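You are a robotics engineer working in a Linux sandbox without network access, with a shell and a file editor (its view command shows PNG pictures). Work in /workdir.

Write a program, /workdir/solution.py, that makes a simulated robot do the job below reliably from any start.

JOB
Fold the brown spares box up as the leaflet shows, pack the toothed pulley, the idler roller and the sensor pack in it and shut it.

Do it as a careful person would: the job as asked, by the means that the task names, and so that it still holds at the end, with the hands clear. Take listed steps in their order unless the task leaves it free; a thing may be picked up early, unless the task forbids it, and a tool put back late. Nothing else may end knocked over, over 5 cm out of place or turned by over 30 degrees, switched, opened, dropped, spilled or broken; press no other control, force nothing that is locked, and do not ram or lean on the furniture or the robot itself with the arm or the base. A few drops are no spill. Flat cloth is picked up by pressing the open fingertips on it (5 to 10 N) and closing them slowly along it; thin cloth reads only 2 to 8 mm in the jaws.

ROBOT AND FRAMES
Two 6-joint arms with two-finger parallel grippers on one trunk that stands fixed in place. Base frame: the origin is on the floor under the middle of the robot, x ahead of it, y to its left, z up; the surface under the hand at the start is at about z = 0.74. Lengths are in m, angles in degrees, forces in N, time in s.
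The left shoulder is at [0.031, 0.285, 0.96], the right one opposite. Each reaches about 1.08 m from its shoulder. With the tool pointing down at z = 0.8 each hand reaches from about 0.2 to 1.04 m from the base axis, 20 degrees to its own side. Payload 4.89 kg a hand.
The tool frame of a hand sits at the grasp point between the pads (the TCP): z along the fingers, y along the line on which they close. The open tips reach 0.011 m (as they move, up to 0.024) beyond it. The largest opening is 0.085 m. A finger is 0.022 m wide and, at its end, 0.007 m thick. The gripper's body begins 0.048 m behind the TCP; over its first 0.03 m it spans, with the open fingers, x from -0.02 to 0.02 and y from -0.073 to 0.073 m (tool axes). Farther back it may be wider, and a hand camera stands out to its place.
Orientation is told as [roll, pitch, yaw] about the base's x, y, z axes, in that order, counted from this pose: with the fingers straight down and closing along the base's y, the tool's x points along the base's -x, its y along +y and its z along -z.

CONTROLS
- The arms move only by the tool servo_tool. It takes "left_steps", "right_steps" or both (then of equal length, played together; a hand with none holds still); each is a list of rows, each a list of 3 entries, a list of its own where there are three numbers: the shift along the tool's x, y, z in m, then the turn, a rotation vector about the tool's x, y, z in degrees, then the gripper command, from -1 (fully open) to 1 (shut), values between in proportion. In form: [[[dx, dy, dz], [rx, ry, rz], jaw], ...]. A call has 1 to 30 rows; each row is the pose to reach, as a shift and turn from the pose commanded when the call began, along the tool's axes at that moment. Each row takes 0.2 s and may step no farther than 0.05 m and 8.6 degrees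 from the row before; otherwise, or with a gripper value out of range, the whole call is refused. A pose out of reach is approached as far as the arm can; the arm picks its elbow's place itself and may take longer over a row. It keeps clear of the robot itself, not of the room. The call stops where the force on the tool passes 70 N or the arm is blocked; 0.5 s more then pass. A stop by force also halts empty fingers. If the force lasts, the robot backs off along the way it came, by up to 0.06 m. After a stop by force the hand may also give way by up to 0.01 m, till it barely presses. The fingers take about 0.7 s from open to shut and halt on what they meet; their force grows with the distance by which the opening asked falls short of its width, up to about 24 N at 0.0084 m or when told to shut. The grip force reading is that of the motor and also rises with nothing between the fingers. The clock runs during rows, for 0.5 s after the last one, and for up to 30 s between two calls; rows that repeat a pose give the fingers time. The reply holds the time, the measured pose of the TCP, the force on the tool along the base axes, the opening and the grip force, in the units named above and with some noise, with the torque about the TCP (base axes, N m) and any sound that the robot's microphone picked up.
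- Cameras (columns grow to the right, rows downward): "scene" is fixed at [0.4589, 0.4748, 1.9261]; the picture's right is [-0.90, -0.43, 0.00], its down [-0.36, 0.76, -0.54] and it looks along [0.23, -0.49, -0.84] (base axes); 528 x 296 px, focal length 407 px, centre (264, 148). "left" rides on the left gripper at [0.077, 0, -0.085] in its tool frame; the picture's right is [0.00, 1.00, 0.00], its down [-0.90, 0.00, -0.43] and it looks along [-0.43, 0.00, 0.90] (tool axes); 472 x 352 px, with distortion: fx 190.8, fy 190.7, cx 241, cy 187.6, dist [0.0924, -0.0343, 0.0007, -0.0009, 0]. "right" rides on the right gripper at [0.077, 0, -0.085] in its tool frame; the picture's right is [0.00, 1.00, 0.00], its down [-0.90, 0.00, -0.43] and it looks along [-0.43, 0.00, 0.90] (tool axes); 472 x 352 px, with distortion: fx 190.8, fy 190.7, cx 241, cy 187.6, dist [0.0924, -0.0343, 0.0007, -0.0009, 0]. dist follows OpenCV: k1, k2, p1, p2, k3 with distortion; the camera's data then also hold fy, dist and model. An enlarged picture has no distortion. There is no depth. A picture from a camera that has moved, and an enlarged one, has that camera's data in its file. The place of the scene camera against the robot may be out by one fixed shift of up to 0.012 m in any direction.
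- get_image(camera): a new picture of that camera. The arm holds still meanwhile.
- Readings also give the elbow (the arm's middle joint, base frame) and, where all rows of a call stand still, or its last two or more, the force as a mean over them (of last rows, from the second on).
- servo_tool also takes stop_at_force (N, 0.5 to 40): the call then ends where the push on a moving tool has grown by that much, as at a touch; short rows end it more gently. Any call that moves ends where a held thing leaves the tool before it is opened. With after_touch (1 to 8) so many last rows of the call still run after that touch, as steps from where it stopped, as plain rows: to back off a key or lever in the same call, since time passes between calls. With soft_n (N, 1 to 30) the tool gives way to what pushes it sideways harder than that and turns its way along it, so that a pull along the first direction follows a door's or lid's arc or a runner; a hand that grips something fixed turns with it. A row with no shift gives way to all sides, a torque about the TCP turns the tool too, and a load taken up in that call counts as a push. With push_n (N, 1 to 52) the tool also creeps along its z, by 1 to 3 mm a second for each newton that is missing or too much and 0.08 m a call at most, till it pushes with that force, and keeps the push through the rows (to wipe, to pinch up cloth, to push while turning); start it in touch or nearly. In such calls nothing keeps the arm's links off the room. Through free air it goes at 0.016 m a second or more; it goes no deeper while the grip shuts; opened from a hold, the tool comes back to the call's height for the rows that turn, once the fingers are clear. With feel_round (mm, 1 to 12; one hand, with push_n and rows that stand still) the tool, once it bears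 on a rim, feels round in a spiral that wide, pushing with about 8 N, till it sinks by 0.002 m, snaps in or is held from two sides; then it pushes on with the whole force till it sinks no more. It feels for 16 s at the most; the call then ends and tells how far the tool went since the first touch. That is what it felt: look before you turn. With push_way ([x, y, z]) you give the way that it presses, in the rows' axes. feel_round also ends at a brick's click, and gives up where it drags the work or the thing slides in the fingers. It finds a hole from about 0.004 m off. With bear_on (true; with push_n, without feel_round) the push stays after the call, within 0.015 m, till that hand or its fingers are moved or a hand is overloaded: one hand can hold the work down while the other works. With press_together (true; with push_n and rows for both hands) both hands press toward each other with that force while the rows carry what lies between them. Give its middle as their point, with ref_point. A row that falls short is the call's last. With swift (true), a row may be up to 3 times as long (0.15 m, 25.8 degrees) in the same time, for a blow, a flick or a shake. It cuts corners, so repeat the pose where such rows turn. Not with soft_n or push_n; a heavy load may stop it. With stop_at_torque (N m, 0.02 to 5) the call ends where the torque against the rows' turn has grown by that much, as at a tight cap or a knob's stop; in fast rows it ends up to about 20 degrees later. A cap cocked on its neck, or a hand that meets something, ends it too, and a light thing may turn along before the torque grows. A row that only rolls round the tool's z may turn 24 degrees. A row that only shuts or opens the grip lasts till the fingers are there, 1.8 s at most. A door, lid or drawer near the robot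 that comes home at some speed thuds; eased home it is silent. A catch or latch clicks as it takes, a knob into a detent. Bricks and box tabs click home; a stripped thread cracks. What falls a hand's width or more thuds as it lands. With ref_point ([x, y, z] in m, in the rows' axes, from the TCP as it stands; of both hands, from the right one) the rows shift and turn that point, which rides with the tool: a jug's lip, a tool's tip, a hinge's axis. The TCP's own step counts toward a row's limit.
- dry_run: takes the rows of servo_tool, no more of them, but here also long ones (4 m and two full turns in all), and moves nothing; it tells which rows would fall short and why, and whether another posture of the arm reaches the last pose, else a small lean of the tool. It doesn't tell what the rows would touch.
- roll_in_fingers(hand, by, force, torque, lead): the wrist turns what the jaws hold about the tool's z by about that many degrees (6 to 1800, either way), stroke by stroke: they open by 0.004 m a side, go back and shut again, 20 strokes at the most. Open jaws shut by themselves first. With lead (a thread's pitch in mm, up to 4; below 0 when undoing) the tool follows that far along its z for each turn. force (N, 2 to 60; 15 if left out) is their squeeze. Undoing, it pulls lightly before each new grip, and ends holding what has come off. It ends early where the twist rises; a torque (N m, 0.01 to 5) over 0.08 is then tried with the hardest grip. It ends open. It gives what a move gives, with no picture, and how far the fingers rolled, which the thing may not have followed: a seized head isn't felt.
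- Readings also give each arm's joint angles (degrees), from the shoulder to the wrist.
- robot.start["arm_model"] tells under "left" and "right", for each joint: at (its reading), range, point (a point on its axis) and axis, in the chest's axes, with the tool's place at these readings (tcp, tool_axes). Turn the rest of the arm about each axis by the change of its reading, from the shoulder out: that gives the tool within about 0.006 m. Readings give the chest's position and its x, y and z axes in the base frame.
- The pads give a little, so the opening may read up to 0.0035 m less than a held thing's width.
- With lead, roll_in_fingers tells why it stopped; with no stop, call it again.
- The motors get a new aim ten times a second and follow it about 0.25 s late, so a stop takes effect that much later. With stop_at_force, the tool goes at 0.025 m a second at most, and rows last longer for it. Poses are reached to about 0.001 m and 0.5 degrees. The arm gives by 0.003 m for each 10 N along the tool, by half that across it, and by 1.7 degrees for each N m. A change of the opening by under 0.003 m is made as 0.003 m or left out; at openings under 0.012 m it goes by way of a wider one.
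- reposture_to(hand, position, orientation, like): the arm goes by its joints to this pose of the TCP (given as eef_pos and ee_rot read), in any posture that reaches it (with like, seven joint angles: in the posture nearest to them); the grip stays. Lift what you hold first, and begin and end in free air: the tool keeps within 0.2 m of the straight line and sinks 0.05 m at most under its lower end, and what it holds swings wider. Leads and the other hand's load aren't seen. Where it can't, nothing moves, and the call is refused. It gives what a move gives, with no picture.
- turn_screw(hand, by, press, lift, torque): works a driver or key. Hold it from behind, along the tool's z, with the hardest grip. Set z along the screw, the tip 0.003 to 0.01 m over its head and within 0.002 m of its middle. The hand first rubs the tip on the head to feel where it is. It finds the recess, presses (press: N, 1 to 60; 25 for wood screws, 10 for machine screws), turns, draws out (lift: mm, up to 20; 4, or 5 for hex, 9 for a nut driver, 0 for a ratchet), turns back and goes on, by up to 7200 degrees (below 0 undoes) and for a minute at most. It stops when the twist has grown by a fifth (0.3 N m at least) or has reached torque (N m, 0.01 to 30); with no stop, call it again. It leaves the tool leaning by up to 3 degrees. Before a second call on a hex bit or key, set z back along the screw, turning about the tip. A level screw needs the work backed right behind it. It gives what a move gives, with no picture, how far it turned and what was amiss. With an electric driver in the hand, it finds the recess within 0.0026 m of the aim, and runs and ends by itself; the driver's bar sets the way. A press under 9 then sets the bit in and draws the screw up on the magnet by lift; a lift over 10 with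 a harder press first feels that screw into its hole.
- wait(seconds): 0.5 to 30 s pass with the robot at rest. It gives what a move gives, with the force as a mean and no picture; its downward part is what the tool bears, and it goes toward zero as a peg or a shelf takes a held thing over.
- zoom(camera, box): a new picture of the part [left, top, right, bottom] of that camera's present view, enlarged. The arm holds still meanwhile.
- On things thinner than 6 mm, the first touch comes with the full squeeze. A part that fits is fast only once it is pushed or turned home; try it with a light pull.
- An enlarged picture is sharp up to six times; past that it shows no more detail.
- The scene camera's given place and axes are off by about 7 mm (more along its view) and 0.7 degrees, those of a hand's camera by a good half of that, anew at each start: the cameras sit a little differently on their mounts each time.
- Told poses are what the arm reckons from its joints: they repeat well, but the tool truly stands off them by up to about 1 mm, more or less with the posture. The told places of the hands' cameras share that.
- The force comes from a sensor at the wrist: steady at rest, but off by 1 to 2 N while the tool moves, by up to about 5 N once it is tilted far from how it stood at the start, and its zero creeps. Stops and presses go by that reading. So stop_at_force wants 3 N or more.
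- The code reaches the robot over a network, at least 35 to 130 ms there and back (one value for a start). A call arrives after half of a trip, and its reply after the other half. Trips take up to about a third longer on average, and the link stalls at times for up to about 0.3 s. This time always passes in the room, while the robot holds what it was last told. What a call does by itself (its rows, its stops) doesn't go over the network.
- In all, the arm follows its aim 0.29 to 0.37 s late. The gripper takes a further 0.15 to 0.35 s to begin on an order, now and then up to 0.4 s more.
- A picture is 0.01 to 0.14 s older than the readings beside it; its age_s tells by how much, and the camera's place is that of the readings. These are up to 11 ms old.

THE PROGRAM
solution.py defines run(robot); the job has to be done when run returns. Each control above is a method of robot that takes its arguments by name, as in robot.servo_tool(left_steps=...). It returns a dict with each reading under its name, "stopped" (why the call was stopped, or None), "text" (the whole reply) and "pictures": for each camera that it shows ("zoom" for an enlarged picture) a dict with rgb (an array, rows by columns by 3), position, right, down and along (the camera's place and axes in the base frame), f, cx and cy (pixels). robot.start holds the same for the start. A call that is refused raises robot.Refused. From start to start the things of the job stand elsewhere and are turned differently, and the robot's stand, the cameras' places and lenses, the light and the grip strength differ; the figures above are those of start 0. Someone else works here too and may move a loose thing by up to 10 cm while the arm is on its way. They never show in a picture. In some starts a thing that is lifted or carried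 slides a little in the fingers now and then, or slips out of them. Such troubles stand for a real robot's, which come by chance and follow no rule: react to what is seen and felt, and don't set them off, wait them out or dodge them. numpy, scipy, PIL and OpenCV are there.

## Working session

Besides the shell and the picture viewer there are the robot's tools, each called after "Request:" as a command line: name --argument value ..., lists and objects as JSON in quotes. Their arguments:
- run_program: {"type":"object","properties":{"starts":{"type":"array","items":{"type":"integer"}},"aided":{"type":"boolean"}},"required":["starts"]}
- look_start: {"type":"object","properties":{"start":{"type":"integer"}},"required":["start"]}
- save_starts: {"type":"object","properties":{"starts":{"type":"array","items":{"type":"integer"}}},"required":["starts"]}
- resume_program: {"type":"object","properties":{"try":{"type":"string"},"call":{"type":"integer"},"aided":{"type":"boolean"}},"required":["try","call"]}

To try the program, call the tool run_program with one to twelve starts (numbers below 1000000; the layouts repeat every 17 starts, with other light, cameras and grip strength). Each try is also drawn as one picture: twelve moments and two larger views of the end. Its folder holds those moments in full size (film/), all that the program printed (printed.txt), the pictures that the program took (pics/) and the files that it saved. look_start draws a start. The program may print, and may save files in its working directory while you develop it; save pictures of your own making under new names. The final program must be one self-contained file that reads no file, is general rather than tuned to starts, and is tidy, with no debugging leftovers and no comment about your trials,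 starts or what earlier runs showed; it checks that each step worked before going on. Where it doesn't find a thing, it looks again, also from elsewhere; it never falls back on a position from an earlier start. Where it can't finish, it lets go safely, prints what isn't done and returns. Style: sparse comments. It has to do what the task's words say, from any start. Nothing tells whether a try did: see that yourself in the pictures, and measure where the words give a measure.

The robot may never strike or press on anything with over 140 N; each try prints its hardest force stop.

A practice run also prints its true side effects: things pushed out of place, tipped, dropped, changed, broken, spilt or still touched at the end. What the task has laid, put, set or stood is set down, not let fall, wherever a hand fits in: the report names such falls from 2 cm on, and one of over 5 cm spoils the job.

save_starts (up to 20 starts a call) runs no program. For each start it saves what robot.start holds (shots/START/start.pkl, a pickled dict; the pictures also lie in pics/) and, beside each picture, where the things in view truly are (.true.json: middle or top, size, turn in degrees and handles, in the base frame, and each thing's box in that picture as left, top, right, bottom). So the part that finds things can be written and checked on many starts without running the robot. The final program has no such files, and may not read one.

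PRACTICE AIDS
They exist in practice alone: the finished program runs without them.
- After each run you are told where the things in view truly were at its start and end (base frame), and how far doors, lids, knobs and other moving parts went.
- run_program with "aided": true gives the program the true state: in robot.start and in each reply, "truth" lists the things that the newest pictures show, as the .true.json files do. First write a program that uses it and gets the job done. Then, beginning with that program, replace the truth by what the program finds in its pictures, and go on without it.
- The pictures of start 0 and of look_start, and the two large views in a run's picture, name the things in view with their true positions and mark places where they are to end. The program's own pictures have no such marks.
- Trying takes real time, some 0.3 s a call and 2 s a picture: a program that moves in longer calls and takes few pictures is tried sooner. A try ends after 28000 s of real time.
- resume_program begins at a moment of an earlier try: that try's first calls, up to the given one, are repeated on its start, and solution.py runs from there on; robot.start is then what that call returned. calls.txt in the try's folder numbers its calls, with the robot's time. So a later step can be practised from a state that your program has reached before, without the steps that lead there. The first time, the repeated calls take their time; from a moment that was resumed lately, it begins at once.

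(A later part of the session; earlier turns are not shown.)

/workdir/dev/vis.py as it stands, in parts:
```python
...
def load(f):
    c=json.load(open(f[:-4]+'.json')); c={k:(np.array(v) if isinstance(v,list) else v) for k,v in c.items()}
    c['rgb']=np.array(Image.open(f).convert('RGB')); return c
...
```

```bash
cd /workdir; for r in 023 030 034 035 036 037 040; do echo "=== $r"; awk '/^def run/{f=1} f' runs/${r}_start3/solution.py; done
```

```text
=== 023
def run(robot):
    b=Bot(robot); b.frame(); P=b.pose
    b.go('right',P((0,-100,200),90,(0,0),-1))
    b.call('get_image',camera='right')
    for sx,name in ((-1,'RS'),(1,'LS')):
        b.frame()
        hold_at(b,'left',(-sx*35,55),(-sx*10,25),bias=(-sx*5,0)); sh(b,'hold','left')
        H,u=(sx*91.5,-15),(sx,0)
        lift(b,'right',H,u,53,90,name)
        b.frame()
        b.go('right',P((sx*165,-15,90)),P((sx*165,-15,8)))
        b.call('get_image',camera='right')
        sweep(b,'right',H,u,53,18,156,0,11); b.call('wait',seconds=6); sh(b,'top','right',name,name[0]+'F',name[0]+'B')
        sweep(b,'right',H,u,53,156,65,0,11); sh(b,'rel','right',name,name[0]+'F',name[0]+'B')
        b.shift('right',(0,0,70)); b.go('right',P((0,-140,160)))
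        if sx<0: unhold(b,'left')
    b.frame(); b.call('get_image',camera='right')
    unhold(b,'left'); b.frame(); hold_at(b,'left',(0,40),(0,25),n=20)
    ear(b,'right',1,-1,85,155,'LB','LS')
    ear(b,'right',-1,-1,85,155,'RB','RS')
    b.go('right',P((0,-140,160)))
    unhold(b,'left',150); b.go('left',P((0,150,170)))
    b.frame(); hold_at(b,'right',(0,-40),(0,-25),n=30)
    b.call('get_image',camera='left'); h='left'
    ear(b,'left',1,1,80,155,'LF','LS')
    ear(b,'left',-1,1,80,155,'RF','RS')
    N=('FW','WT','IW','LS','RS','LF','RF')
    for sx in (1,-1):
        b.go(h,P((sx*145,60,110),0,(0,10)),P((sx*145,60,35),0,(0,10)))
        sweep(b,h,(sx*91.5,60),(sx,0),53,60,93,0,11,lean=(0,10))
        b.go(h,P((sx*130,60,42),0,(0,10)),P((sx*130,60,110),0,(0,10)))
    b.call('wait',seconds=0.5); b.show('ears done'); b.frame()
    front_lift(b,h,N)
    b.call('get_image',camera='left');b.call('wait',seconds=0.5); b.show('lifted'); b.frame()
    roll(b,h,N)
    b.call('get_image',camera='left'); b.call('get_image',camera='right'); b.call('wait',seconds=0.5); b.show('end')
=== 030
def run(robot):
    b=Bot(robot); b.call('get_image',camera='left'); b.frame(); P=b.pose; h='left'
    N=('FW','WT','IW','LS','RS','RF')
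    K=lambda y,z,ln=0:P((0,y,z),0,(0,ln),1,(0,-7))
    def pt(fw,d=12):
        a,c,e=np.radians([fw,fw+10,fw+45]); return V(86.5,1.4)+53*V(np.cos(a),np.sin(a))+6.8*V(np.cos(c),np.sin(c))+d*V(np.cos(e),np.sin(e))+1.4*V(np.sin(e),-np.cos(e))
    b.go(h,K(150,80),K(*(pt(47)+(8,0))),step=0.02)
    b.go(h,*[K(*pt(f)) for f in np.linspace(47,88,6)],step=0.005); sh(b,'up',h,*N)
    for y,z,ln in ((75,66,-5),(72,60,-10),(71,55,-15),(71,50,-15),(71,46,-15)):
        r=b.go(h,K(y,z,ln),step=0.002); sh(b,f"p{y},{z}",h,*N)
        if r['stopped'] or b.F(h)[2]>30: break
    b.press(h,(0,0,-1),32,rows=10); sh(b,'iron',h,*N)
    b.call('get_image',camera='left')
    r=b.call('wait',seconds=4); sh(b,'dwell',h,*N)
    b.shift(h,(0,0,20),step=0.005); b.sync(h); sh(b,'off',h,*N)
    b.go(h,K(110,85),P((0,150,80),0,(0,0),J(40)),step=0.02); b.call('get_image',camera='left');b.call('wait',seconds=0.5); sh(b,'free',h,*N)
=== 034
def run(robot):
    b=Bot(robot); b.call('get_image',camera='left'); b.frame(); P=b.pose; h='left'
    N=('FW','WT','IW','LS','RS','RF')
    O=lambda y,z,o,ln=0:P((0,y,z),0,(0,ln),J(o),(0,o/2))
    go=lambda *w,**k:gox(b,h,*w,**k)
    b.go(h,O(150,90,75,25),O(135,34,75,25),step=0.02)
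    b.go(h,*[O(88.5+45*np.cos(t),1.4+45*np.sin(t),75,25) for t in np.radians(np.linspace(52,89,5))],step=0.006); sh(b,'up',h,*N)
    b.go(h,O(89,46,36,25),step=0.002);b.go(h,O(89,46,36,25)); sh(b,'narrow',h,*N)
    for z,ln,o in ((41,3,36),(30,0,36),(20,0,36),(12,0,36),(11,0,28),(11,0,22),(12,0,16),(12,0,12)):
        r=go(O(89,z,o,ln),step=0.003); sh(b,f"p{z} {b.last['left_opening']}",h,*N)
        if r['stopped'] or b.F(h)[2]>25: return
    b.call('get_image',camera='left')
    r=go(P((0,83.5,12),0,(0,0),1)); sh(b,f"shut {b.last['left_opening']}",h,*N)
    r=go(P((0,83.5,8),0,(0,0),1),step=0.002); sh(b,f"down {b.last['left_opening']}",h,*N)
    go(P((0,83,10),0,(0,0),J(30))); b.call('wait',seconds=1); sh(b,'open',h,*N)
    b.call('get_image',camera='left');b.call('wait',seconds=0.5); b.show('end')
=== 035
def run(robot):
    b=Bot(robot); b.call('get_image',camera='left'); b.frame(); P=b.pose; h='left'
    N=('FW','WT','IW','LS','RS','RF')
    go=lambda *w,**k:gox(b,h,*w,**k)
    go(P((0,83,75),0,(0,0),J(30)),step=0.015); go(P((0,81,75),0,(0,-5),1),P((0,81,62),0,(0,-5),1)); b.call('get_image',camera='left'); sh(b,'over',h,*N)
    for n in (10,20,30):
        r=b.press(h,(0,0,-1),n,rows=10); sh(b,f'iron{n}',h,*N); log(r['text'].split('time_s')[0],[k for k in r if 'left' not in k and 'right' not in k])
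    r=b.call('wait',seconds=3); sh(b,'dwell',h,*N)
    b.shift(h,(0,0,25),step=0.005); b.sync(h); sh(b,'off',h,*N)
    go(P((0,100,130),0,(0,0),-1)); b.call('get_image',camera='left');b.call('wait',seconds=3); sh(b,'free',h,*N)
    unhold(b,'right',150); b.go('right',P((0,-150,200),0,(0,0),-1))
    b.call('get_image',camera='left'); b.call('get_image',camera='right'); b.call('get_image',camera='scene');b.call('wait',seconds=0.5); b.show('end')
=== 036
def run(robot):
    b=Bot(robot); b.call('get_image',camera='right'); b.frame(); P=b.pose
    G={'left':((0,30),(0,15)),'right':((0,-230),(0,-10))}
    def both(z,**k): return b.play({h:b.path(h,[P((*G[h][0],z),0,G[h][1])],**k) for h in HANDS})
    both(100); both(10); both(0.3,step=0.003); b.show('pressed','LID')
    o0,B0=b.o.copy(),b.B.copy(); o1=V(0.58,-0.12,0.74); a=-vec(B0)[2]
    W={h:[] for h in HANDS}
    for t in np.linspace(0,1,16)[1:]:
        b.o=o0+(o1-o0)*t; b.B=rz(a*t)@B0
        for h in HANDS: W[h].append(P((*G[h][0],0.3),0,G[h][1]))
    b.play(W); b.show('dragged','LID'); both(100); b.show('up','LID')
    b.go('right',P((0,-270,160),90,(0,0),-1)); b.call('get_image',camera='right')
    for sx,name in ((-1,'RW'),(1,'LW')):
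        b.frame()
        hold_at(b,'left',(-sx*35,-190),(-sx*10,20),bias=(-sx*5,0)); sh(b,'hold','left')
        H,u=(sx*87,-258),(sx,0)
        lift(b,'right',H,u,44,90,name)
        b.frame()
        b.go('right',P((sx*152,-258,90)),P((sx*152,-258,8)))
        b.call('get_image',camera='right')
        sweep(b,'right',H,u,44,18,165,0,11); b.call('wait',seconds=6); sh(b,'top','right',name,'LID','BW')
        sweep(b,'right',H,u,44,165,75,0,11); sh(b,'rel','right',name)
        b.shift('right',(0,0,70)); b.go('right',P((0,-330,160)))
        unhold(b,'left')
    b.call('get_image',camera='right'); b.frame()
    hold_at(b,'left',(0,-175),(0,20),bias=(0,-5)); sh(b,'hold','left')
    H,u=(0,-302.7),(0,-1)
    lift(b,'right',H,u,44.3,0,'FL'); b.frame()
    b.go('right',P((0,-365,90)),P((0,-365,8)))
    sweep(b,'right',H,u,44.3,18,108,0,7); b.call('wait',seconds=2); sh(b,'top','right','FL','LW','RW')
    sweep(b,'right',H,u,44.3,108,45,0,7); b.shift('right',(0,-10,70)); b.call('get_image',camera='right'); sh(b,'rel','right','FL','LW','RW')
    unhold(b,'left',120); b.frame(); hold_at(b,'left',(0,25),(0,15),n=20)
    b.call('get_image',camera='right'); b.call('wait',seconds=0.5); b.show('end')
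=== 037
def run(robot):
    b=Bot(robot); b.jaw['left']=1; b.call('get_image',camera='right'); b.frame(); P=b.pose; g='right'; h='left'
    N=('BW','LID','FL','LW','RW','LB','RB')
    unhold(b,h,110); b.frame(); hold_at(b,h,(0,20),(0,15),n=20,yaw=-90)
    def G(th,o,d=20):
        ln=min(-29+th,25); t,l=np.radians([th,ln]); r=216.2-1.5*min(1,th/10)
        return P((0,-86.5-r*np.cos(t)+d*np.sin(l),1.4+r*np.sin(t)+d*np.cos(l)),0,(0,ln),J(o))
    b.go(g,G(0,30,90),G(0,30),step=0.015); b.call('get_image',camera='right'); b.go(g,G(0,0)); sh(b,f"grip {b.last['right_opening']}",g,*N)
    for a,c in ((0,12),(12,30),(30,55),(55,82),(82,52)):
        gox(b,g,*[G(t,0) for t in np.linspace(a,c,8)[1:]],step=0.015); sh(b,f'swing{c}',g,*N)
        if c==82: b.call('get_image',camera='left'); b.call('wait',seconds=3)
    b.go(g,G(52,30)); gox(b,g,G(52,30,90),step=0.02); sh(b,'rel',g,*N)
    b.call('get_image',camera='right'); b.call('get_image',camera='scene'); b.call('wait',seconds=0.5); b.show('raised')
    unhold(b,h,120)
    W=lambda o,d=0:P((-50-d*0.42,83.1,20+d*0.9),0,(-25,0),J(o))
    b.frame(); b.go(h,W(30,90)); b.go(h,W(30),step=0.015); b.go(h,W(0)); sh(b,f"wall {b.last['left_opening']}",h,*N)
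    b.call('get_image',camera='left'); b.call('wait',seconds=0.5); b.show('end')
=== 040
def run(robot):
    b=Bot(robot); b.jaw['left']=1; b.call('get_image',camera='right'); b.frame(); P=b.pose; g='right'; h='left'
    N=('BW','LID','FL','LW','RW','LB','RB')
    W=lambda o,d=0:P((-50-d*0.42,83.1,20+d*0.9),0,(-25,0),J(o))
    b.go(h,W(30)); gox(b,h,W(30,70),step=0.02)
    T=lambda y,z:P((0,y,z),-90,(0,30),J(60),(-11,0))
    b.go(h,P((0,130,110),0,(0,0),J(60)),T(120,60),T(100,42)); b.call('get_image',camera='left'); b.frame(); b.go(h,T(86.5,42),step=0.004); sh(b,'stop',h,*N)
    Y0=-3
    def lidp(bw,lam,ln,a,o):
        t,l=np.radians([bw,lam]); n=V(-np.sin(l),np.cos(l))
        c=V(-86.5+Y0,1.4)+53.1*V(-np.cos(t),np.sin(t))+a*V(np.cos(l),np.sin(l))+n*(1.4+7*max(0,np.sin(l+np.radians(ln))))
        return P((0,*c),0,(0,ln),J(o),(0,o/2))
    def hook(lam):
        l=np.radians(lam); F=V(-86.5,54.5)+81*V(np.cos(l),np.sin(l))+1.4*V(-np.sin(l),np.cos(l)); d=F-V(-87.9,49)
        return lidp(90,lam,-min(40,np.degrees(np.arctan2(d[1],d[0]))),81,85)
    b.go(g,P((0,-350,200),0,(0,-50)),P((0,-350,40),0,(0,-50)),P((0,-285,40),0,(0,-50)),step=0.03); b.call('get_image',camera='scene'); sh(b,'under',g,*N)
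    b.go(g,*[lidp(t,180-t,-50,143,0) for t in (15,25,35,45)],step=0.015); sh(b,'up45',g,*N)
    b.go(g,*[lidp(t,180-t,-50+(t-45)*10/45,143-(t-45)*62/45,(t-45)*85/45) for t in (55,65,75,85,90)],step=0.015); sh(b,'up90',g,*N)
    for seg in ((80,70,60),(52,44),(36,30,25)):
        b.go(g,*[hook(l) for l in seg],step=0.008); sh(b,f'lam{seg[-1]}',g,*N); b.call('get_image',camera='scene')
        if b.F(g)[2]>8: return
    def fl(lam,phi,d):
        l,e=np.radians([lam,lam-phi]); return V(-86.5+Y0,54.5)+163.1*V(np.cos(l),np.sin(l))+d*V(np.cos(e),np.sin(e))+1.4*V(-np.sin(e),np.cos(e))
    b.go(h,T(115,50),T(115,100),step=0.02); b.call('get_image',camera='left')
    b.go(h,T(*(fl(25,50,25)+(12,0))),*[T(*fl(25,p,25)) for p in (60,75,90,106)],step=0.005); sh(b,'flap',h,*N); sh(b,'flap',g,*N)
    if b.ang('FL')<95: return
    b.play({g:b.path(g,[hook(l) for l in np.linspace(25,12.5,8)[1:]]),h:b.path(h,[T(*fl(l,106,np.interp(l,[12.5,25],[20,25]))) for l in np.linspace(25,12.5,8)[1:]])}); sh(b,'in',h,*N); sh(b,'in',g,*N)
    b.call('get_image',camera='scene')
    b.shift(h,(0,30,10),step=0.005); sh(b,'left off',g,*N); b.shift(h,(0,60,60))
    for l in (8,4,0):
        b.go(g,hook(l),step=0.002); sh(b,f'lam{l}',g,*N)
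        if b.F(g)[2]>9: break
    b.call('wait',seconds=4)
    b.shift(g,(0,-5,30),step=0.005); b.sync(g); b.call('get_image',camera='right'); sh(b,'off',g,*N); b.go(g,P((0,-60,200),0,(0,0),-1))
    b.call('get_image',camera='right'); b.call('get_image',camera='left'); b.call('wait',seconds=10); b.show('end')
```

```bash
cd /workdir; cat dev/mock.py dev/vis.py dev/mk.sh dev/pr.sh dev/mont.py; for r in 023 030 034 035; do echo "=== $r"; cut -c1-150 runs/${r}_start3/log.txt | head -90; done
```

```text
"""kinematic stand-in to catch python slips and refused rows: python3 dev/mock.py [start]"""
import sys,pickle,json,runpy,numpy as np,io,contextlib
from scipy.spatial.transform import Rotation as Rot
D=np.diag([-1.,1,-1])
class Refused(Exception): pass
class M:
    Refused=Refused
    def __init__(s,i):
        s.start=pickle.load(open(f'/workdir/shots/{i}/start.pkl','rb'))
        T={}
        for c in('scene','left','right'):
            for t in json.load(open(f'/workdir/shots/{i}/pics/000_{c}.true.json'))['things']: T[t['name']]=t
        s.start['truth']=list(T.values()); s.s={k:v for k,v in s.start.items()}; s.calls=0
    def servo_tool(s,left_steps=None,right_steps=None,**kw):
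        s.calls+=1
        json.dumps([left_steps,right_steps,kw])
        for h,rows in(('left',left_steps),('right',right_steps)):
            if not rows: continue
            assert len(rows)<=30
            q=np.zeros(3);Q=Rot.identity()
            for d,r,j in rows:
                R=Rot.from_rotvec(r,degrees=True)
                if np.linalg.norm(d-q)>0.05 or np.degrees((Q.inv()*R).magnitude())>8.6 or abs(j)>1: raise Refused(f'row {d} {r} {j}')
                q=np.array(d);Q=R
            R=Rot.from_euler('xyz',s.s[h+'_ee_rot'],degrees=True).as_matrix()@D
            s.s[h+'_eef_pos']=list(s.s[h+'_eef_pos']+R@q); s.s[h+'_ee_rot']=list(Rot.from_matrix(R@Q.as_matrix()@D).as_euler('xyz',degrees=True))
            s.s[h+'_opening']=(1-j)*0.0425
        s.s['time_s']+=0.2*len(rows or left_steps)+0.5
        return {**s.s,'stopped':'touch' if 'stop_at_force' in kw else None}
    def wait(s,seconds): return dict(s.s)
    def dry_run(s,**k): return {'text':'','stopped':None}
    def get_image(s,camera): return {'pictures':s.start['pictures'],'truth':s.start['truth'],'text':'','stopped':None}
    def zoom(s,camera,box): return {'pictures':{'zoom':s.start['pictures'][camera]},'truth':s.start['truth'],'text':'','stopped':None}
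m=M(int(sys.argv[1]) if len(sys.argv)>1 else 3)
with contextlib.redirect_stdout(io.StringIO()): runpy.run_path('/workdir/solution.py')['run'](m)
print('mock ok',m.calls,'calls',round(m.s['time_s']),'s')
import json, numpy as np, cv2, glob
from PIL import Image
def load(f):
    c=json.load(open(f[:-4]+'.json')); c={k:(np.array(v) if isinstance(v,list) else v) for k,v in c.items()}
    c['rgb']=np.array(Image.open(f).convert('RGB')); return c
def proj(c,P):
    d=np.asarray(P,float)-c['position']
    z=d@c['along']; x=d@c['right']/z; y=d@c['down']/z
    if 'dist' in c and c['dist'] is not None:
        k1,k2,p1,p2,k3=c['dist']; r2=x*x+y*y; g=1+k1*r2+k2*r2*r2+k3*r2**3
        x,y=x*g+2*p1*x*y+p2*(r2+2*x*x), y*g+p1*(r2+2*y*y)+2*p2*x*y
    return np.stack([c['cx']+c['f']*x,c['cy']+c.get('fy',c['f'])*y],-1)
def rect(c,o,ex,ey,W,H,s):
    u,v=np.meshgrid(np.arange(W),np.arange(H))
    P=o+u[...,None]*s*ex+v[...,None]*s*ey
    q=(proj(c,P)-0.5).astype(np.float32)
    im=cv2.remap(c['rgb'],q[...,0],q[...,1],cv2.INTER_CUBIC)
    h,w=c['rgb'].shape[:2]
    m=(q[...,0]>1)&(q[...,0]<w-2)&(q[...,1]>1)&(q[...,1]<h-2)
    return im,m
#!/bin/bash
cd /workdir; cat dev/base1.py - > solution.py; cd /tmp; python3 /workdir/dev/mock.py $1
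#!/bin/bash
d=$(ls -d /workdir/runs/* | tail -1); echo $d; cat $(find $d -name log.txt)
import sys
from PIL import Image, ImageDraw
out=sys.argv[1]; cols=int(sys.argv[2]); sc=float(sys.argv[3]); fs=sys.argv[4:]
ims=[Image.open(f).convert('RGB') for f in fs]
ims=[i.resize((int(i.width*sc),int(i.height*sc)),Image.LANCZOS) for i in ims]
w=max(i.width for i in ims); h=max(i.height for i in ims)
M=Image.new('RGB',(w*cols,h*((len(ims)+cols-1)//cols)))
for k,i in enumerate(ims):
    ImageDraw.Draw(i).text((2,2),fs[k].split('/')[-1],fill=(255,0,0))
    M.paste(i,((k%cols)*w,(k//cols)*h))
M.save(out)
=== 023
#7 hold [35.6 54.3  4.6] [ 1.7 -0.8 43.7]  [0. 0.] -169.0 
#10 table [-107.7  -15.2    1.4] [ 0.8 -0.6  2.4]  [0. 0.] -169.0 
#11 edge [-101.8  -14.6    1.1] [-3.1 -0.   2.8]  [0. 0.] -169.0 
#12 push [-101.   -15.1    0.9] [-16.   -2.    3.1]  [0. 0.] -169.0 
#13 a6 [-99.7 -15.8   4.6] [-15.4  -2.7   0.6] RS=4 [ 1.  -0.2] -169.0 
#14 a18 [-97.4 -16.4  15.1] [-16.3  -3.3  -0.3] RS=16 [ 2.  -0.4] -169.0 
#15 a34 [-89.5 -16.4  30.7] [-15.5  -2.1   5.6] RS=35 [ 2.  -0.4] -169.0 
#16 a50 [-78.5 -16.4  43. ] [-8.6  0.   4.8] RS=53 [ 2.  -0.4] -169.0 
#18 rel [-99.3 -17.2  39.1] [ 0.8 -0.2  0.1] RS=23 [ 2.  -0.4] -169.0 
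#23 top [-65.9 -14.1  22.3] [-4.8 -0.2  7.8] RS=151 RF=-46 RB=-46 [0. 0.] -168.0 
#24 rel [-126.1  -14.6   38.2] [ 0.9 -0.1 -0.5] RS=88 RF=-23 RB=-23 [0. 0.] -168.0 
SHORT left [ 2.5 -0.7 19.1] 
#33 hold [-37.7  55.3   5.1] [-3.6  0.  44.7]  [0. 0.] -168.0 
#36 table [107.5 -16.    1.3] [0.3 0.5 1.5]  [0. 0.] -168.0 
#37 edge [101.4 -15.6   1.4] [ 3.3 -0.1  1. ]  [0. 0.] -168.0 
#38 push [100.6 -16.    2.6] [15.7 -2.4 -0.2]  [0. 0.] -168.0 
#39 a6 [ 98.9 -17.    8.3] [15.8 -1.9  0.6] LS=8 [-1.2 -0.8] -169.0 
#40 a18 [ 95.5 -17.4  19.2] [15.8 -2.4  1.1] LS=21 [-1.2 -0.8] -169.0 
#41 a34 [ 87.4 -17.5  33.5] [12.7 -0.9  4.5] LS=39 [-2.2 -0.6] -169.0 
#42 a50 [ 76.5 -17.4  44.1] [ 8.2 -1.4  4.3] LS=55 [-2.2 -0.6] -169.0 
#44 rel [ 97.3 -16.7  37.2] [-0.1 -0.2  0.1] LS=25 [-2.2 -0.6] -169.0 
SHORT right [-3.3 -0.4 -7.9] 
#49 top [ 66.8 -15.3  25.8] [ 6.1  0.4 10.3] LS=147 LF=-28 LB=-28 [0. 0.] -169.0 
SHORT right [3.1 0.2 8.1] 
#50 rel [122.8 -14.7  30.3] [ 0.2 -0.   0.1] LS=87 LF=-16 LB=-16 [0. 0.] -169.0 
SHORT left [ 1.1 -0.5 19. ] 
#63 eartop [ 65.5 -61.4  29.4] [-0.9 -0.2  0.5] LB=148 LS=79 [-3.4  3.7] -169.0 
#64 earrel [  74.2 -108.3  102.8] [-0.1  0.5  0.1] LB=87 LS=77 [-2.4  3.5] -169.0 
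#67 eartop [-65.8 -61.2  29.5] [ 0.5 -1.1  0. ] RB=144 RS=82 [-1.4  3.3] -169.0 
#68 earrel [ -74.2 -108.5  103.1] [ 0.1 -0.  -0.3] RB=84 RS=81 [-1.4  3.3] -169.0 
SHORT left [ 1.8 -0.6 11. ] 
#81 eartop [68.3 60.6 32. ] [-0.6 -0.2  0.2] LF=149 LS=79 [ 1.  -0.2] -169.0 
#82 earrel [ 83.  108.5 104.1] [-0.1 -1.  -0.4] LF=87 LS=77 [ 1.  -0.2] -169.0 
#85 eartop [-68.3  61.1  32.2] [ 0.9  1.  -0.1] RF=151 RS=79 [ 1.  -0.2] -169.0 
#86 earrel [-83.3 108.4 104.5] [-0.1  0.4 -0.6] RF=88 RS=78 [ 1.  -0.2] -169.0 
#93 214s ears done: L[-130.   60.  110.] F[-0.6  0.2 -1. ] R[ -0.  -40.1   2.8] F[ 0.7 -0.2 29.9] | BW=0 RB=84 LB=87 RS=89 LS=88 LID=-0 RW=0 FW=0 LW=0
#97 table [ -0.1 161.2   2.4] [-0.7  0.1  2.2] FW=0 WT=-0 IW=-0 LS=88 RS=89 LF=87 RF=88 [0. 0.] -169.0 
#98 edge [  0.8 154.9   2.2] [-0.   2.5  4.1] FW=0 WT=-0 IW=-0 LS=88 RS=89 LF=87 RF=88 [0. 0.] -169.0 
#99 push [  1.2 153.9   1.7] [-0.9  8.7  4.1] FW=0 WT=-0 IW=-0 LS=88 RS=89 LF=87 RF=88 [0. 0.] -169.0 
#100 a3 [  0.8 153.6   6.3] [ 2.6  6.7 -0.5] FW=2 WT=1 IW=1 LS=88 RS=89 LF=87 RF=88 [0. 0.] -169.0 
#101 a15 [  0.6 148.8  29.2] [1.9 7.1 0.6] FW=7 WT=8 IW=8 LS=88 RS=89 LF=87 RF=88 [-0.2 -1. ] -169.0 
#102 curl [  0.2 115.7  52.9] [3.2 4.5 4.1] FW=-0 WT=20 IW=56 LS=88 RS=89 LF=87 RF=88 [-0.2 -1. ] -169.0 
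#103 rel [ -0.9 149.1  51.1] [-0.5 -0.5  0.2] FW=-0 WT=7 IW=25 LS=88 RS=89 LF=87 RF=88 [-0.2 -1. ] -169.0 
#107 under [  0.6 158.2   7.4] [-1.5  9.4  3.5] FW=-0 WT=18 IW=60 LS=88 RS=89 LF=87 RF=88 [0. 0.] -169.0 
#108 up20 [  0.5 151.8  20.9] [ 1.4  8.3 -0.1] FW=13 WT=20 IW=60 LS=88 RS=89 LF=87 RF=88 [0. 0.] -169.0 
#109 up45 [  0.4 136.8  44.9] [2.  5.2 0.4] FW=39 WT=17 IW=51 LS=88 RS=89 LF=87 RF=88 [0. 0.] -169.0 
#110 up70 [  0.1 113.   60.6] [1.6 3.7 1.4] FW=65 WT=14 IW=42 LS=88 RS=89 LF=87 RF=88 [0. 0.] -169.0 
#111 up92 [-0.8 89.5 65.3] [0.9 2.3 1. ] FW=88 WT=11 IW=35 LS=87 RS=89 LF=89 RF=89 [0. 0.] -169.0 
#113 rel [ -0.9 184.7  80.7] [ 0.  -0.4 -0.6] FW=47 WT=8 IW=31 LS=87 RS=89 LF=87 RF=88 [0. 0.] -169.0 
#115 255s lifted: L[ -0.6 185.1  80.3] F[ 0.2 -0.5 -0.6] R[ -0.6 -39.8   2.7] F[-1.8 -1.3 30.5] | BW=0 RB=84 LB=87 RS=89 LS=87 LID=-0 RW=0? FW=47 LW=0
#116 roll(86, 56) [-0.4 84.8 86.3] [1.1 0.9 1. ] FW=90 WT=11 IW=39 LS=87 RS=89 LF=90 RF=90 [0. 0.] -169.0 
#117 roll(87, 90) [-1.1 74.5 67.6] [ 0.3 -0.5  3.6] FW=90 WT=19 IW=63 LS=87 RS=89 LF=90 RF=90 [0. 0.] -169.0 
#119 pinch110 0.0347 [-1.  71.5 57.4] [-0.3 -0.7  3.8] FW=90 WT=20 IW=80 LS=87 RS=89 LF=90 RF=90 [0. 0.] -169.0 
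#120 pinch130 0.0318 [-1.  73.5 47.7] [-0.  -0.2  3.6] FW=90 WT=20 IW=99 LS=87 RS=89 LF=90 RF=90 [0. 0.] -169.0 
#121 pinch145 0.0255 [-1.  75.9 42.7] [ 0.1 -0.8  4.3] FW=89 WT=18 IW=115 LS=87 RS=89 LF=90 RF=90 [0. 0.] -169.0 
#122 pinch160 0.0189 [-0.8 78.5 38.2] [ 0.9 -3.4  4.1] FW=90 WT=17 IW=131 LS=88 RS=89 LF=90 RF=90 [0. 0.] -169.0 
#123 pinch170 0.0168 [-0.8 79.6 37. ] [ 1.2 -8.6  4.2] FW=90 WT=22 IW=132 LS=88 RS=89 LF=90 RF=90 [0. 0.] -169.0 
SHORT left [-0.3  7.7 -4. ] 
#124 pinch180 0.015 [-1.1 80.9 36. ] [  0.1 -14.8   2.5] FW=90 WT=29 IW=131 LS=88 RS=89 LF=90 RF=90 [0.2 1. ] -169.0 
#126 shut 0.0091 [-0.7 84.5 31.7] [ -0.9 -10.8   4.3] FW=90 WT=58 IW=122 LS=89 RS=90 LF=90 RF=90 [0.2 1. ] -169.0 
#129 278s end: L[-0.7 84.6 31.7] F[ -1.2 -11.1   3.5] R[ -0.3 -38.4   2.7] F[ 0.3  3.  30. ] | BW=0 RB=84 LB=87 RS=90 LS=89 LID=-0 RW=0? FW=90 LW=0? W
=== 030
#3 up [ 0.  86.8 70.8] [-0.3  1.3  0.2] FW=88 WT=10 IW=34 LS=87 RS=89 RF=89 [0. 0.] -169.0 
#4 p75,66 [-0.  81.5 68.7] [0.9 2.4 3.4] FW=90 WT=13 IW=40 LS=87 RS=89 RF=90 [0. 0.] -169.0 
#5 p72,60 [ 0.1 78.  65. ] [-0.1  3.8  8.8] FW=90 WT=20 IW=54 LS=87 RS=89 RF=90 [0. 0.] -169.0 
#6 p71,55 [ 0.2 76.9 62.8] [ 0.3  2.2 12.4] FW=90 WT=28 IW=60 LS=87 RS=89 RF=90 [0. 0.] -169.0 
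SHORT left [-0.5  2.3 -7.7] 
#7 p71,50 [ 0.1 75.3 59.5] [ 0.6 -2.1 15.2] FW=90 WT=44 IW=60 LS=87 RS=89 RF=90 [0. 0.] -169.0 
#8 p71,46 [ 0.5 75.4 52.3] [-0.2 -6.3 23.6] FW=88 WT=88 IW=46 LS=89 RS=89 RF=89 [0. 0.] -169.0 
#9 iron [ 0.5 73.1 47.1] [-0.5 -9.4 31.3] FW=89 WT=97 IW=54 LS=90 RS=90 RF=90 [0. 0.] -169.0 
#11 dwell [ 0.5 73.2 47. ] [-0.3 -9.2 31.3] FW=89 WT=97 IW=53 LS=90 RS=90 RF=90 [0.2 1. ] -169.0 
SHORT left [ 1.2 -3.7 13.2] 
#12 off [-0.1 76.9 53.9] [ 0.5 -5.4  6.7] FW=83 WT=81 IW=39 LS=90 RS=90 RF=89 [0.2 1. ] -169.0 
#15 free [  0.2 152.5  77.5] [ 0.4 -0.8 -0.5] FW=52 WT=56 IW=32 LS=88 RS=89 RF=88 [0.2 1. ] -169.0 
=== 034
#3 up [ 0.2 55.2 62.2] [-2.5  3.1 -0.6] FW=87 WT=56 IW=32 LS=88 RS=89 RF=89 [0. 0.] -169.0 
#5 narrow [ 0.4 72.1 53.4] [-1.4  1.3  0. ] FW=89 WT=58 IW=32 LS=88 RS=89 RF=90 [0. 0.] -169.0 
#6 p41 0.0364 [ 0.3 70.5 42.6] [-0.4  1.5  2.2] FW=89 WT=78 IW=41 LS=88 RS=89 RF=90 [0. 0.] -169.0 
#7 p30 0.0367 [-0.  69.9 31.2] [0.5 0.8 2.7] FW=89 WT=87 IW=46 LS=89 RS=89 RF=90 [0. 0.] -169.0 
#8 p20 0.0367 [-0.3 70.1 20.7] [ 0.3 -0.8  2.1] FW=89 WT=92 IW=50 LS=89 RS=89 RF=90 [0. 0.] -169.0 
#9 p12 0.0367 [-0.1 70.1 12.3] [ 0.2 -0.7  2. ] FW=88 WT=94 IW=54 LS=90 RS=90 RF=90 [0. 0.] -169.0 
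#10 p11 0.0283 [ 0.5 73.8 11.2] [-1.3 -0.6  1. ] FW=89 WT=96 IW=60 LS=90 RS=90 RF=90 [0. 0.] -169.0 
#11 p11 0.0252 [ 0.2 75.6 10.6] [ 0.3 -5.3 -0.7] FW=89 WT=96 IW=64 LS=90 RS=90 RF=90 [0. 0.] -169.0 
#12 p12 0.0192 [ 0.3 78.4 11.1] [ 0.4 -6.5 -0.4] FW=89 WT=80 IW=88 LS=90 RS=90 RF=90 [0. 0.] -169.0 
#13 p12 0.0147 [-0.  80.8 12. ] [-0.2 -4.1  0. ] FW=89 WT=72 IW=102 LS=90 RS=90 RF=90 [0. 0.] -169.0 
#15 shut 0.0091 [ 0.2 83.2 11.9] [-1.6  1.6  1.5] FW=90 WT=71 IW=109 LS=90 RS=90 RF=90 [0. 0.] -169.0 
#16 down 0.0091 [ 0.2 83.2 11.8] [-2.4  3.4  7.4] FW=90 WT=71 IW=109 LS=90 RS=90 RF=90 [0. 0.] -169.0 
#18 open [ 0.6 82.6  9.4] [-0.  -0.2 -0.5] FW=90 WT=77 IW=102 LS=90 RS=90 RF=90 [0. 0.] -169.0 
#20 314s end: L[ 0.6 82.6  9.5] F[-0.1 -0.4 -0.6] R[ -0.6 -40.    2.8] F[ 0.1  1.2 30.2] | WT=77 IW=102 BW=0 RB=84 LB=87 FW=90 RS=90 LS=90 LF=90 RF=90
=== 035
#4 over [-0.8 80.6 62.2] [ 0.5 -0.7 -0.1] FW=90 WT=77 IW=102 LS=90 RS=90 RF=90 [0. 0.] -169.0 
#5 iron10 [ 0.2 79.6 56.7] [-0.8  0.4  9.7] FW=90 WT=81 IW=98 LS=90 RS=90 RF=90 [0. 0.] -169.0  [heard:click, click]
 ['stopped', 'text', 'time_s', 'chest position', 'chest axes', 'heard', 'truth', 'pictures']
#6 iron20 [ 0.2 78.8 55.7] [-3.4 -0.4 21.2] FW=90 WT=91 IW=88 LS=90 RS=90 RF=90 [0. 0.] -169.0 
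 ['stopped', 'text', 'time_s', 'chest position', 'chest axes', 'truth', 'pictures']
#7 iron30 [ 0.3 78.7 55.3] [-5.3  1.9 29.5] FW=90 WT=94 IW=85 LS=90 RS=90 RF=90 [0. 0.] -169.0 
 ['stopped', 'text', 'time_s', 'chest position', 'chest axes', 'truth', 'pictures']
#8 dwell [ 0.3 78.6 55.3] [-5.3  1.5 29.6] FW=90 WT=94 IW=85 LS=90 RS=90 RF=90 [0. 0.] -169.0 
SHORT left [ 1.1 -1.2 15.4] 
#9 off [-0.7 80.1 64.9] [ 0.3 -0.2 -0.3] FW=90 WT=94 IW=85 LS=90 RS=90 RF=90 [0. 0.] -169.0 
#12 free [  0.2 100.  130.6] [-0.1 -0.3 -0.6] FW=90 WT=94 IW=85 LS=90 RS=90 RF=90 [0. 0.] -169.0 
SHORT right [ 2.7  0.  12.8] 
#19 343s end: L[  0.7  99.4 130. ] F[ 0.1 -0.3 -0.8] R[   0.4 -149.7  199.7] F[-0.   0.4 -0.2] | IW=85 FW=90 WT=94 LF=90? RF=90 BW=-0 RB=84 LB=87 RS=9
```

```bash
cd /workdir; for r in 036 037 040; do echo "=== $r"; cut -c1-170 runs/${r}_start3/log.txt | head -70; done; python3 -c "
import json
d=json.load(open('shots/3/pics/000_scene.true.json'))
for t in d['things']: print(t)
"
```

```text
=== 036
SHORT left [ -0.7   0.6 -10.3] 
#4 348s pressed: L[ 0.6 29.8 10.5] F[-4.1  0.1 19.9] R[  -0.3 -230.     2.5] F[-0.3  0.8  6.8] | LID=0 | box[-1.   0.2  2. ] -168.0 t0  
SHORT left [-4.4  2.  -8.1] 
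#5 351s dragged: L[ 4.4 28.6  8.3] F[  8.1 -10.5  36. ] R[   0.9 -229.6    2.7] F[3.1 1.1 6.6] | LID=4 | box[9. 0. 3.] -176.0 t1  
SHORT left [ 5.7 -7.6 18.5] 
#6 354s up: L[-5.6 36.5 81.8] F[-1.2 -0.4 -1.4] R[  -0.2 -230.7   99.6] F[-0.4  0.5 -0.8] | LID=-0 | box[5. 5. 2.] -176.0 t0  
#13 hold [  34.6 -190.8    4.5] [ 0.3  1.2 44.2]  [0. 0.] -176.0 
#16 table [ -93.4 -258.1    1.6] [0.2 1.5 3. ]  [0. 0.] -176.0 
#17 edge [ -88.4 -258.     1.4] [-5.6 -2.6  2.5]  [0. 0.] -176.0 
#18 push [ -88.2 -258.1    1. ] [-17.4  -2.5   4.7]  [0. 0.] -176.0 
#19 a6 [ -87.3 -258.6    4. ] [-16.3  -2.9  -0.7] RW=4 [0. 0.] -176.0 
#20 a18 [ -84.9 -259.    12.8] [-16.5  -1.9  -0.8] RW=16 [0. 0.] -176.0 
#21 a34 [ -78.6 -259.1   25.8] [-17.2  -0.3   5.4] RW=34 [0. 0.] -175.0 
#22 a50 [ -69.7 -259.2   35.8] [-11.3   0.2   5.3] RW=52 [0. 0.] -175.0 
#24 rel [ -90.1 -259.    31.7] [0.  0.4 0.1] RW=23 [-0.1 -1. ] -175.0 
#29 top [ -66.4 -258.5   11.9] [-1.3  0.3  2.7] RW=164 LID=0 BW=-0 [0. 0.] -175.0 
#30 rel [-110.9 -257.9   32.5] [-0.1  0.1  0. ] RW=97 [0. 0.] -175.0 
SHORT left [ 1.4 -1.  19.3] 
SHORT left [2.5 0.2 8.6] 
#39 hold [ -35.7 -190.1    5. ] [-4.2 -0.1 43.8]  [0. 0.] -176.0 
#42 table [  93.7 -257.2    1.2] [ 1.3 -1.9  2.7]  [0. 0.] -176.0 
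#43 edge [  90.5 -257.3    1.6] [11.3 -0.2  0.1]  [0. 0.] -176.0 
#44 push [  89.6 -258.1    2. ] [15.3 -2.  -0.1]  [ 0.9 -1.1] -176.0 
#45 a6 [  89.  -258.5    6.1] [17. -1. -1.] LW=7 [ 0.9 -1.1] -176.0 
#46 a18 [  85.8 -259.1   16.1] [17.2 -1.8  0.4] LW=21 [ 0.9 -1.1] -176.0 
#47 a34 [  79.1 -259.3   27.9] [14.3 -0.8  4.6] LW=39 [ 0.9 -1.1] -176.0 
#48 a50 [  70.  -259.2   37. ] [ 9.3 -0.8  5.1] LW=55 [ 0.9 -1.1] -176.0 
#50 rel [  89.8 -258.4   30.8] [-0.9  0.6  0.5] LW=25 [ 0.9 -1.1] -176.0 
#55 top [  67.1 -257.7   13.1] [0.8 0.4 3.1] LW=161 LID=0 BW=-0 [0. 0.] -176.0 
#56 rel [ 111.4 -257.8   33.2] [-0.9  0.2 -0.2] LW=95 [0. 0.] -176.0 
SHORT left [ 0.2 -0.2 19. ] 
SHORT left [ 0.6 -1.   8.4] 
#66 hold [   0.6 -175.5    3.4] [-1.6 -4.1 44.8]  [0. 0.] -176.0 
#69 table [   0.6 -310.     1.5] [-0.4 -1.   2. ]  [0. 0.] -176.0 
#70 edge [   0.4 -304.8    1.5] [-0.3 -7.3 -0.3]  [0. 0.] -176.0 
#71 push [   0.6 -304.3    1.3] [ -1.6 -16.1   0. ]  [0. 0.] -176.0 
#72 a6 [   0.5 -303.3    6.5] [  2.  -17.8   0.1] FL=8 [0.1 1. ] -176.0 
#73 a18 [   0.6 -301.    15.7] [ -2.1 -15.2   1. ] FL=20 [0.1 1. ] -176.0 
#74 a34 [   0.9 -294.    27.9] [ -1.9 -13.6   5.5] FL=38 [0.1 1. ] -176.0 
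#75 a50 [   0.7 -284.    37. ] [-0.3 -7.5  5. ] FL=56 [0.1 1. ] -176.0 
#77 rel [   0.2 -305.1   31.2] [0.1 1.6 0. ] FL=26 [0.1 1. ] -176.0 
#81 top [  -0.5 -301.2   33.7] [-0.3 -2.1 -0.5] FL=110 LW=95 RW=97 [0. 0.] -176.0 
#84 rel [  -0.4 -351.9   92. ] [ 0.3  0.4 -0.4] FL=61 LW=95 RW=97 [0. 0.] -176.0 
SHORT left [ 0.7 -1.6 19.2] 
SHORT left [ 1.7 -1.   8.4] 
#92 517s end: L[ 1.  23.7  4.4] F[ 0.1 -2.4 19.6] R[   1.8 -354.7   91.2] F[-0.1  0.2 -0.3] | WT=95 FW=90 IW=84 RF=90 LS=90 RS=90 LB=86 RB=84 BW=-0 LID=0 LW=95? FL=61 RW=
=== 037
SHORT left [ 1.7 -1.5 10.4] 
#11 grip 0.0028 [  -0.1 -312.5   18.9] [-2.   0.5  0. ] BW=0? LID=0 FL=61 LW=95 RW=97? LB=86 RB=84 [0. 0.] -176.0 
#12 swing12 [   0.3 -303.3   65.4] [-1.3 -3.2 -1. ] BW=0? LID=7 FL=59 LW=95 RW=97? LB=86 RB=84 [0. 0.] -176.0 
#13 swing30 [   0.3 -271.7  129.2] [ 0.3 -1.9 -0.3] BW=0? LID=15 FL=57 LW=95 RW=97? LB=86 RB=84 [0. 0.] -176.0 
#14 swing55 [   0.  -201.4  195.1] [ 0.5 -1.2 -0.2] BW=44 LID=14 FL=56 LW=95? RW=97? LB=87 RB=86 [0. 0.] -176.0 
#15 swing82 [   0.3 -107.9  231.6] [ 1.7 -0.8  0.3] BW=72 LID=13 FL=30 LW=95? RW=97? LB=88 RB=88 [0. 0.] -176.0 
#18 swing52 [  -0.1 -211.   189.7] [-0.7 -1.8  4.3] BW=47 LID=8 FL=59 LW=95? RW=97? LB=87 RB=87 [0. 0.] -176.0 
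#20 rel [   0.4 -182.7  252.9] [-0.1 -0.1  0.2] BW=26 LID=4? FL=60 LW=95 RW=97? LB=87 RB=84 [0. 0.] -176.0 
#23 556s raised: L[ 0.5 19.9  5.9] F[-0.7  0.2 19. ] R[   0.1 -182.7  253. ] F[-0.1  0.   0.1] | IW=85 FW=90 WT=95 RF=90? LS=90 RS=90 FL=60 LB=87 RB=84 BW=26 LID=1 LW=95 
SHORT left [ 1.7 -0.9 11.1] 
#28 wall 0.0095 [-50.   83.6  20.4] [-0.6  1.5 -0.3] BW=26 LID=1 FL=60 LW=95 RW=97 LB=87 RB=84 [0. 0.] -176.0 
#30 567s end: L[-50.   83.6  20.4] F[-0.6  1.6 -0.4] R[   1.5 -182.9  252.8] F[-0.1  0.   0.1] | IW=86 FW=90 WT=94 RF=90 LS=90 RS=90 FL=60 LB=87 RB=84 BW=26 LID=1? LW=95 
=== 040
#6 stop [-0.5 95.1 36.8] [-1.5  0.9 -1.3] BW=26? LID=1 FL=60 LW=95 RW=97 LB=87 RB=84 [-0.2 -3. ] -176.0 
#8 under [  -0.3 -284.3   39.9] [-0.3  0.  -0.3] BW=26 LID=1 FL=60 LW=95 RW=97 LB=87 RB=84? [-0.2 -3. ] -176.0 
#9 up45 [   0.3 -233.6  133.7] [-0.8 -1.  -0.9] BW=43 LID=3 FL=60 LW=95 RW=97 LB=87? RB=86 [-0.2 -3. ] -176.0 
#10 up90 [  -0.5 -127.9  109.3] [ 0.  -1.1 -0.3] BW=84 LID=10 FL=59 LW=95 RW=97 LB=89 RB=89 [-0.2 -3. ] -176.0 
#11 lam60 [ -1.  -84.4 100.6] [ 0.2 -1.8  0.8] BW=90 LID=28 FL=59 LW=95 RW=97 LB=90 RB=90 [-1.2 -2.9] -176.0 
#13 lam44 [ -0.9 -64.7  85.9] [ 0.3 -1.8  0.4] BW=90 LID=44 FL=59 LW=95 RW=97 LB=90 RB=90 [-0.2 -3. ] -176.0 
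#15 lam25 [ -0.3 -53.   71.1] [-1.6 -0.4  1.3] BW=90 LID=63 FL=59 LW=95 RW=97 LB=90 RB=90 [-0.2 -3. ] -176.0 
#19 flap [-0.  73.  94.1] [-1.3  4.1  0.5] BW=90 LID=65 FL=104 LW=95 RW=97 LB=90 RB=90 [-0.3 -4. ] -176.0 
#19 flap [ -0.4 -53.8  70.4] [-0.6 -2.2 -0.2] BW=90 LID=65 FL=104 LW=95 RW=97 LB=90 RB=90 [-0.3 -4. ] -176.0 
#20 in [-0.3 79.3 64.5] [-1.2  2.8 -1.7] BW=90 LID=75 FL=102 LW=95 RW=97 LB=90 RB=90 [-0.3 -5. ] -176.0 
#20 in [ -1.2 -51.2  63.4] [ 0.8 -2.7  3.1] BW=90 LID=75 FL=102 LW=95 RW=97 LB=90 RB=90 [-0.3 -5. ] -176.0 
#22 left off [ -1.2 -50.9  62.5] [ 0.2 -1.   2.3] BW=89 LID=77 FL=96 LW=95 RW=97 LB=90 RB=90 [-0.2 -3. ] -176.0 
#24 lam8 [ -0.5 -50.2  59.8] [-0.3  0.5  3. ] BW=87 LID=83 FL=92 LW=95 RW=97 LB=89 RB=89 [0. 0.] -176.0 
#25 lam4 [ -1.  -50.   56.8] [-0.5  1.1  2.6] BW=87 LID=87 FL=91 LW=94 RW=97 LB=89 RB=89 [0. 0.] -176.0 
#26 lam0 [ -0.7 -50.   53.7] [-0.3  0.4  1.8] BW=88 LID=91 FL=89 LW=94 RW=96 LB=90 RB=90 [-1.   0.1] -176.0 
#29 off [ -0.8 -55.4  83.5] [ 0.2 -0.4 -0.2] BW=88 LID=91 FL=88 LW=94? RW=96 LB=90 RB=90 [-1.   0.1] -176.0 
#33 628s end: L[ -0.6 168.4 134.5] F[-1.4  0.3 -1.3] R[  0.5 -59.7 199.6] F[-0.3  0.7  0. ] | RF=90? WT=93 FW=90 IW=86 RS=90 RB=90? LS=90 FL=88 BW=88 LB=90? LW=94? RW=96 
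{'name': 'brown spares box', 'centre': [0.65, -0.151, 0.741], 'size': [0.183, 0.173, 0.003], 'yaw': -169.0, 'tilt': 0, 'foot_top_z': [0.74, 0.743], 'box': [232, 121, 312, 186]}
{'name': 'toothed pulley', 'centre': [0.625, 0.118, 0.75], 'size': [0.042, 0.042, 0.021], 'yaw': -167.0, 'tilt': 0, 'foot_top_z': [0.74, 0.761], 'box': [207, 208, 223, 225]}
{'name': 'brown spares box inside', 'top': [0.65, -0.153, 0.743], 'size': [0.156, 0.136], 'yaw': -169.0}
{'name': 'idler roller', 'centre': [0.855, 0.053, 0.75], 'size': [0.038, 0.038, 0.02], 'yaw': 4.0, 'tilt': 0, 'foot_top_z': [0.74, 0.76], 'box': [169, 148, 183, 162]}
{'name': 'sensor pack', 'centre': [0.659, 0.209, 0.75], 'size': [0.066, 0.04, 0.02], 'yaw': -80.0, 'tilt': 0, 'foot_top_z': [0.74, 0.76], 'box': [166, 218, 195, 248]}
{'name': 'brown spares box back wall', 'centre': [0.671, -0.262, 0.741], 'moves': 'turns', 'axis': [-0.98, -0.19, 0.0], 'pivot': [0.666, -0.236, 0.741], 'now': -0.0, 'shut_open': [90.0, 0.0], 'box': [261, 110, 319, 144]}
{'name': 'brown spares box right back ear', 'centre': [0.555, -0.284, 0.741], 'handles': [[0.563, -0.305, 0.741]], 'moves': 'turns', 'axis': [-0.98, -0.19, 0.0], 'pivot': [0.549, -0.255, 0.741], 'now': 0.0, 'shut_open': [90.0, 0.0], 'box': [313, 132, 332, 152]}
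{'name': 'brown spares box left back ear', 'centre': [0.787, -0.24, 0.741], 'handles': [[0.78, -0.264, 0.741]], 'moves': 'turns', 'axis': [-0.98, -0.19, 0.0], 'pivot': [0.782, -0.211, 0.741], 'now': 0.0, 'shut_open': [90.0, 0.0], 'box': [247, 105, 269, 121]}
{'name': 'brown spares box right side', 'centre': [0.534, -0.173, 0.741], 'moves': 'turns', 'axis': [-0.19, 0.98, 0.0], 'pivot': [0.56, -0.168, 0.741], 'now': 0.0, 'shut_open': [90.0, 0.0], 'box': [286, 145, 327, 194]}
{'name': 'brown spares box left side', 'centre': [0.766, -0.129, 0.741], 'moves': 'turns', 'axis': [0.19, -0.98, 0.0], 'pivot': [0.74, -0.134, 0.741], 'now': 0.0, 'shut_open': [90.0, 0.0], 'box': [218, 115, 260, 158]}
{'name': 'brown spares box lid', 'centre': [0.691, -0.368, 0.741], 'moves': 'turns', 'axis': [-0.98, -0.19, 0.0], 'pivot': [0.676, -0.288, 0.741], 'now': 0.0, 'shut_open': [90.0, 0.0], 'box': [270, 81, 338, 132]}
{'name': 'brown spares box right lid wing', 'centre': [0.586, -0.392, 0.741], 'handles': [[0.572, -0.407, 0.741]], 'moves': 'turns', 'axis': [-0.19, 0.98, 0.0], 'pivot': [0.605, -0.385, 0.741], 'now': 0.0, 'shut_open': [90.0, 0.0], 'box': [319, 101, 348, 132]}
{'name': 'brown spares box front wall', 'centre': [0.629, -0.04, 0.741], 'moves': 'turns', 'axis': [0.98, 0.19, 0.0], 'pivot': [0.634, -0.066, 0.741], 'now': -0.0, 'shut_open': [90.0, 0.0], 'box': [221, 159, 286, 201]}
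{'name': 'brown spares box left lid wing', 'centre': [0.797, -0.352, 0.741], 'handles': [[0.816, -0.361, 0.741]], 'moves': 'turns', 'axis': [0.19, -0.98, 0.0], 'pivot': [0.776, -0.352, 0.741], 'now': 0.0, 'shut_open': [90.0, 0.0], 'box': [266, 81, 292, 110]}
{'name': 'leaflet', 'centre': [0.955, -0.231, 0.873], 'size': [0.42, 0.193, 0.265], 'yaw': -95.0, 'tilt': 0, 'foot_top_z': [0.74, 1.005], 'box': [139, 0, 282, 139]}
{'name': 'brown spares box wall top', 'centre': [0.623, -0.01, 0.741], 'moves': 'turns', 'axis': [0.98, 0.19, 0.0], 'pivot': [0.624, -0.014, 0.741], 'now': -0.0, 'shut_open': [90.0, 0.0], 'box': [222, 172, 276, 202]}
```

View /workdir/start0/pics/000_scene.png

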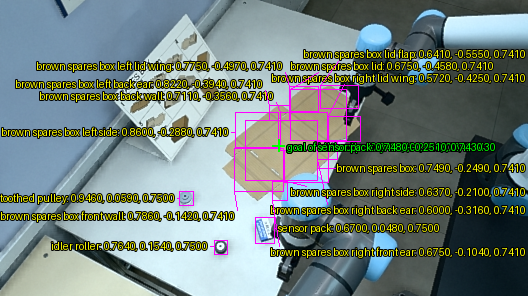

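```bash
cd /workdir; ls runs/023_start3/pics runs/036_start3/pics runs/040_start3/pics | head -120; cat runs/023_start3/pics/$(ls runs/023_start3/pics | grep json | sed -n 5p); nproc; free -g; python3 -c "import cv2,scipy,numpy;print(cv2.__version__,scipy.__version__,numpy.__version__)"
```

```text
runs/023_start3/pics:
000_left.json
000_left.png
000_right.json
000_right.png
000_scene.json
000_scene.png
002_right.json
002_right.png
027_right.json
027_right.png
062_right.json
062_right.png
071_right.json
071_right.png
102_left.json
102_left.png
123_left.json
123_left.png
135_left.json
135_left.png
145_left.json
145_left.png
149_left.json
149_left.png
159_left.json
159_left.png
160_right.json
160_right.png

runs/036_start3/pics:
212_right.json
212_right.png
220_right.json
220_right.png
241_right.json
241_right.png
269_right.json
269_right.png
278_right.json
278_right.png
302_right.json
302_right.png
310_right.json
310_right.png

runs/040_start3/pics:
347_right.json
347_right.png
351_left.json
351_left.png
354_scene.json
354_scene.png
358_scene.json
358_scene.png
360_scene.json
360_scene.png
362_scene.json
362_scene.png
364_left.json
364_left.png
367_scene.json
367_scene.png
375_right.json
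375_right.png
377_right.json
377_right.png
378_left.json
378_left.png
{"position": [0.4162, -0.2123, 0.8559], "right": [-0.1932, 0.9811, -0.0006], "down": [0.8851, 0.1745, 0.4316], "along": [0.4235, 0.0828, -0.9021], "f": 190.8, "cx": 241.0, "cy": 187.6, "fy": 190.7, "dist": [0.0924, -0.0343, 0.0007, -0.0009, 0], "model": "radial", "age_s": 0.094}2
               total        used        free      shared  buff/cache   available
Mem:               3           0           3           0           0           3
Swap:              0           0           0
4.12.0 1.16.1 2.3.5
```

```bash
cd /workdir; python3 dev/mont.py /tmp/m.png 3 1.0 runs/023_start3/pics/{002_right,027_right,071_right,102_left,135_left,160_right}.png runs/036_start3/pics/{212_right,278_right,310_right}.png runs/040_start3/pics/{347_right,377_right,378_left}.png
```

```text
(no output)
```

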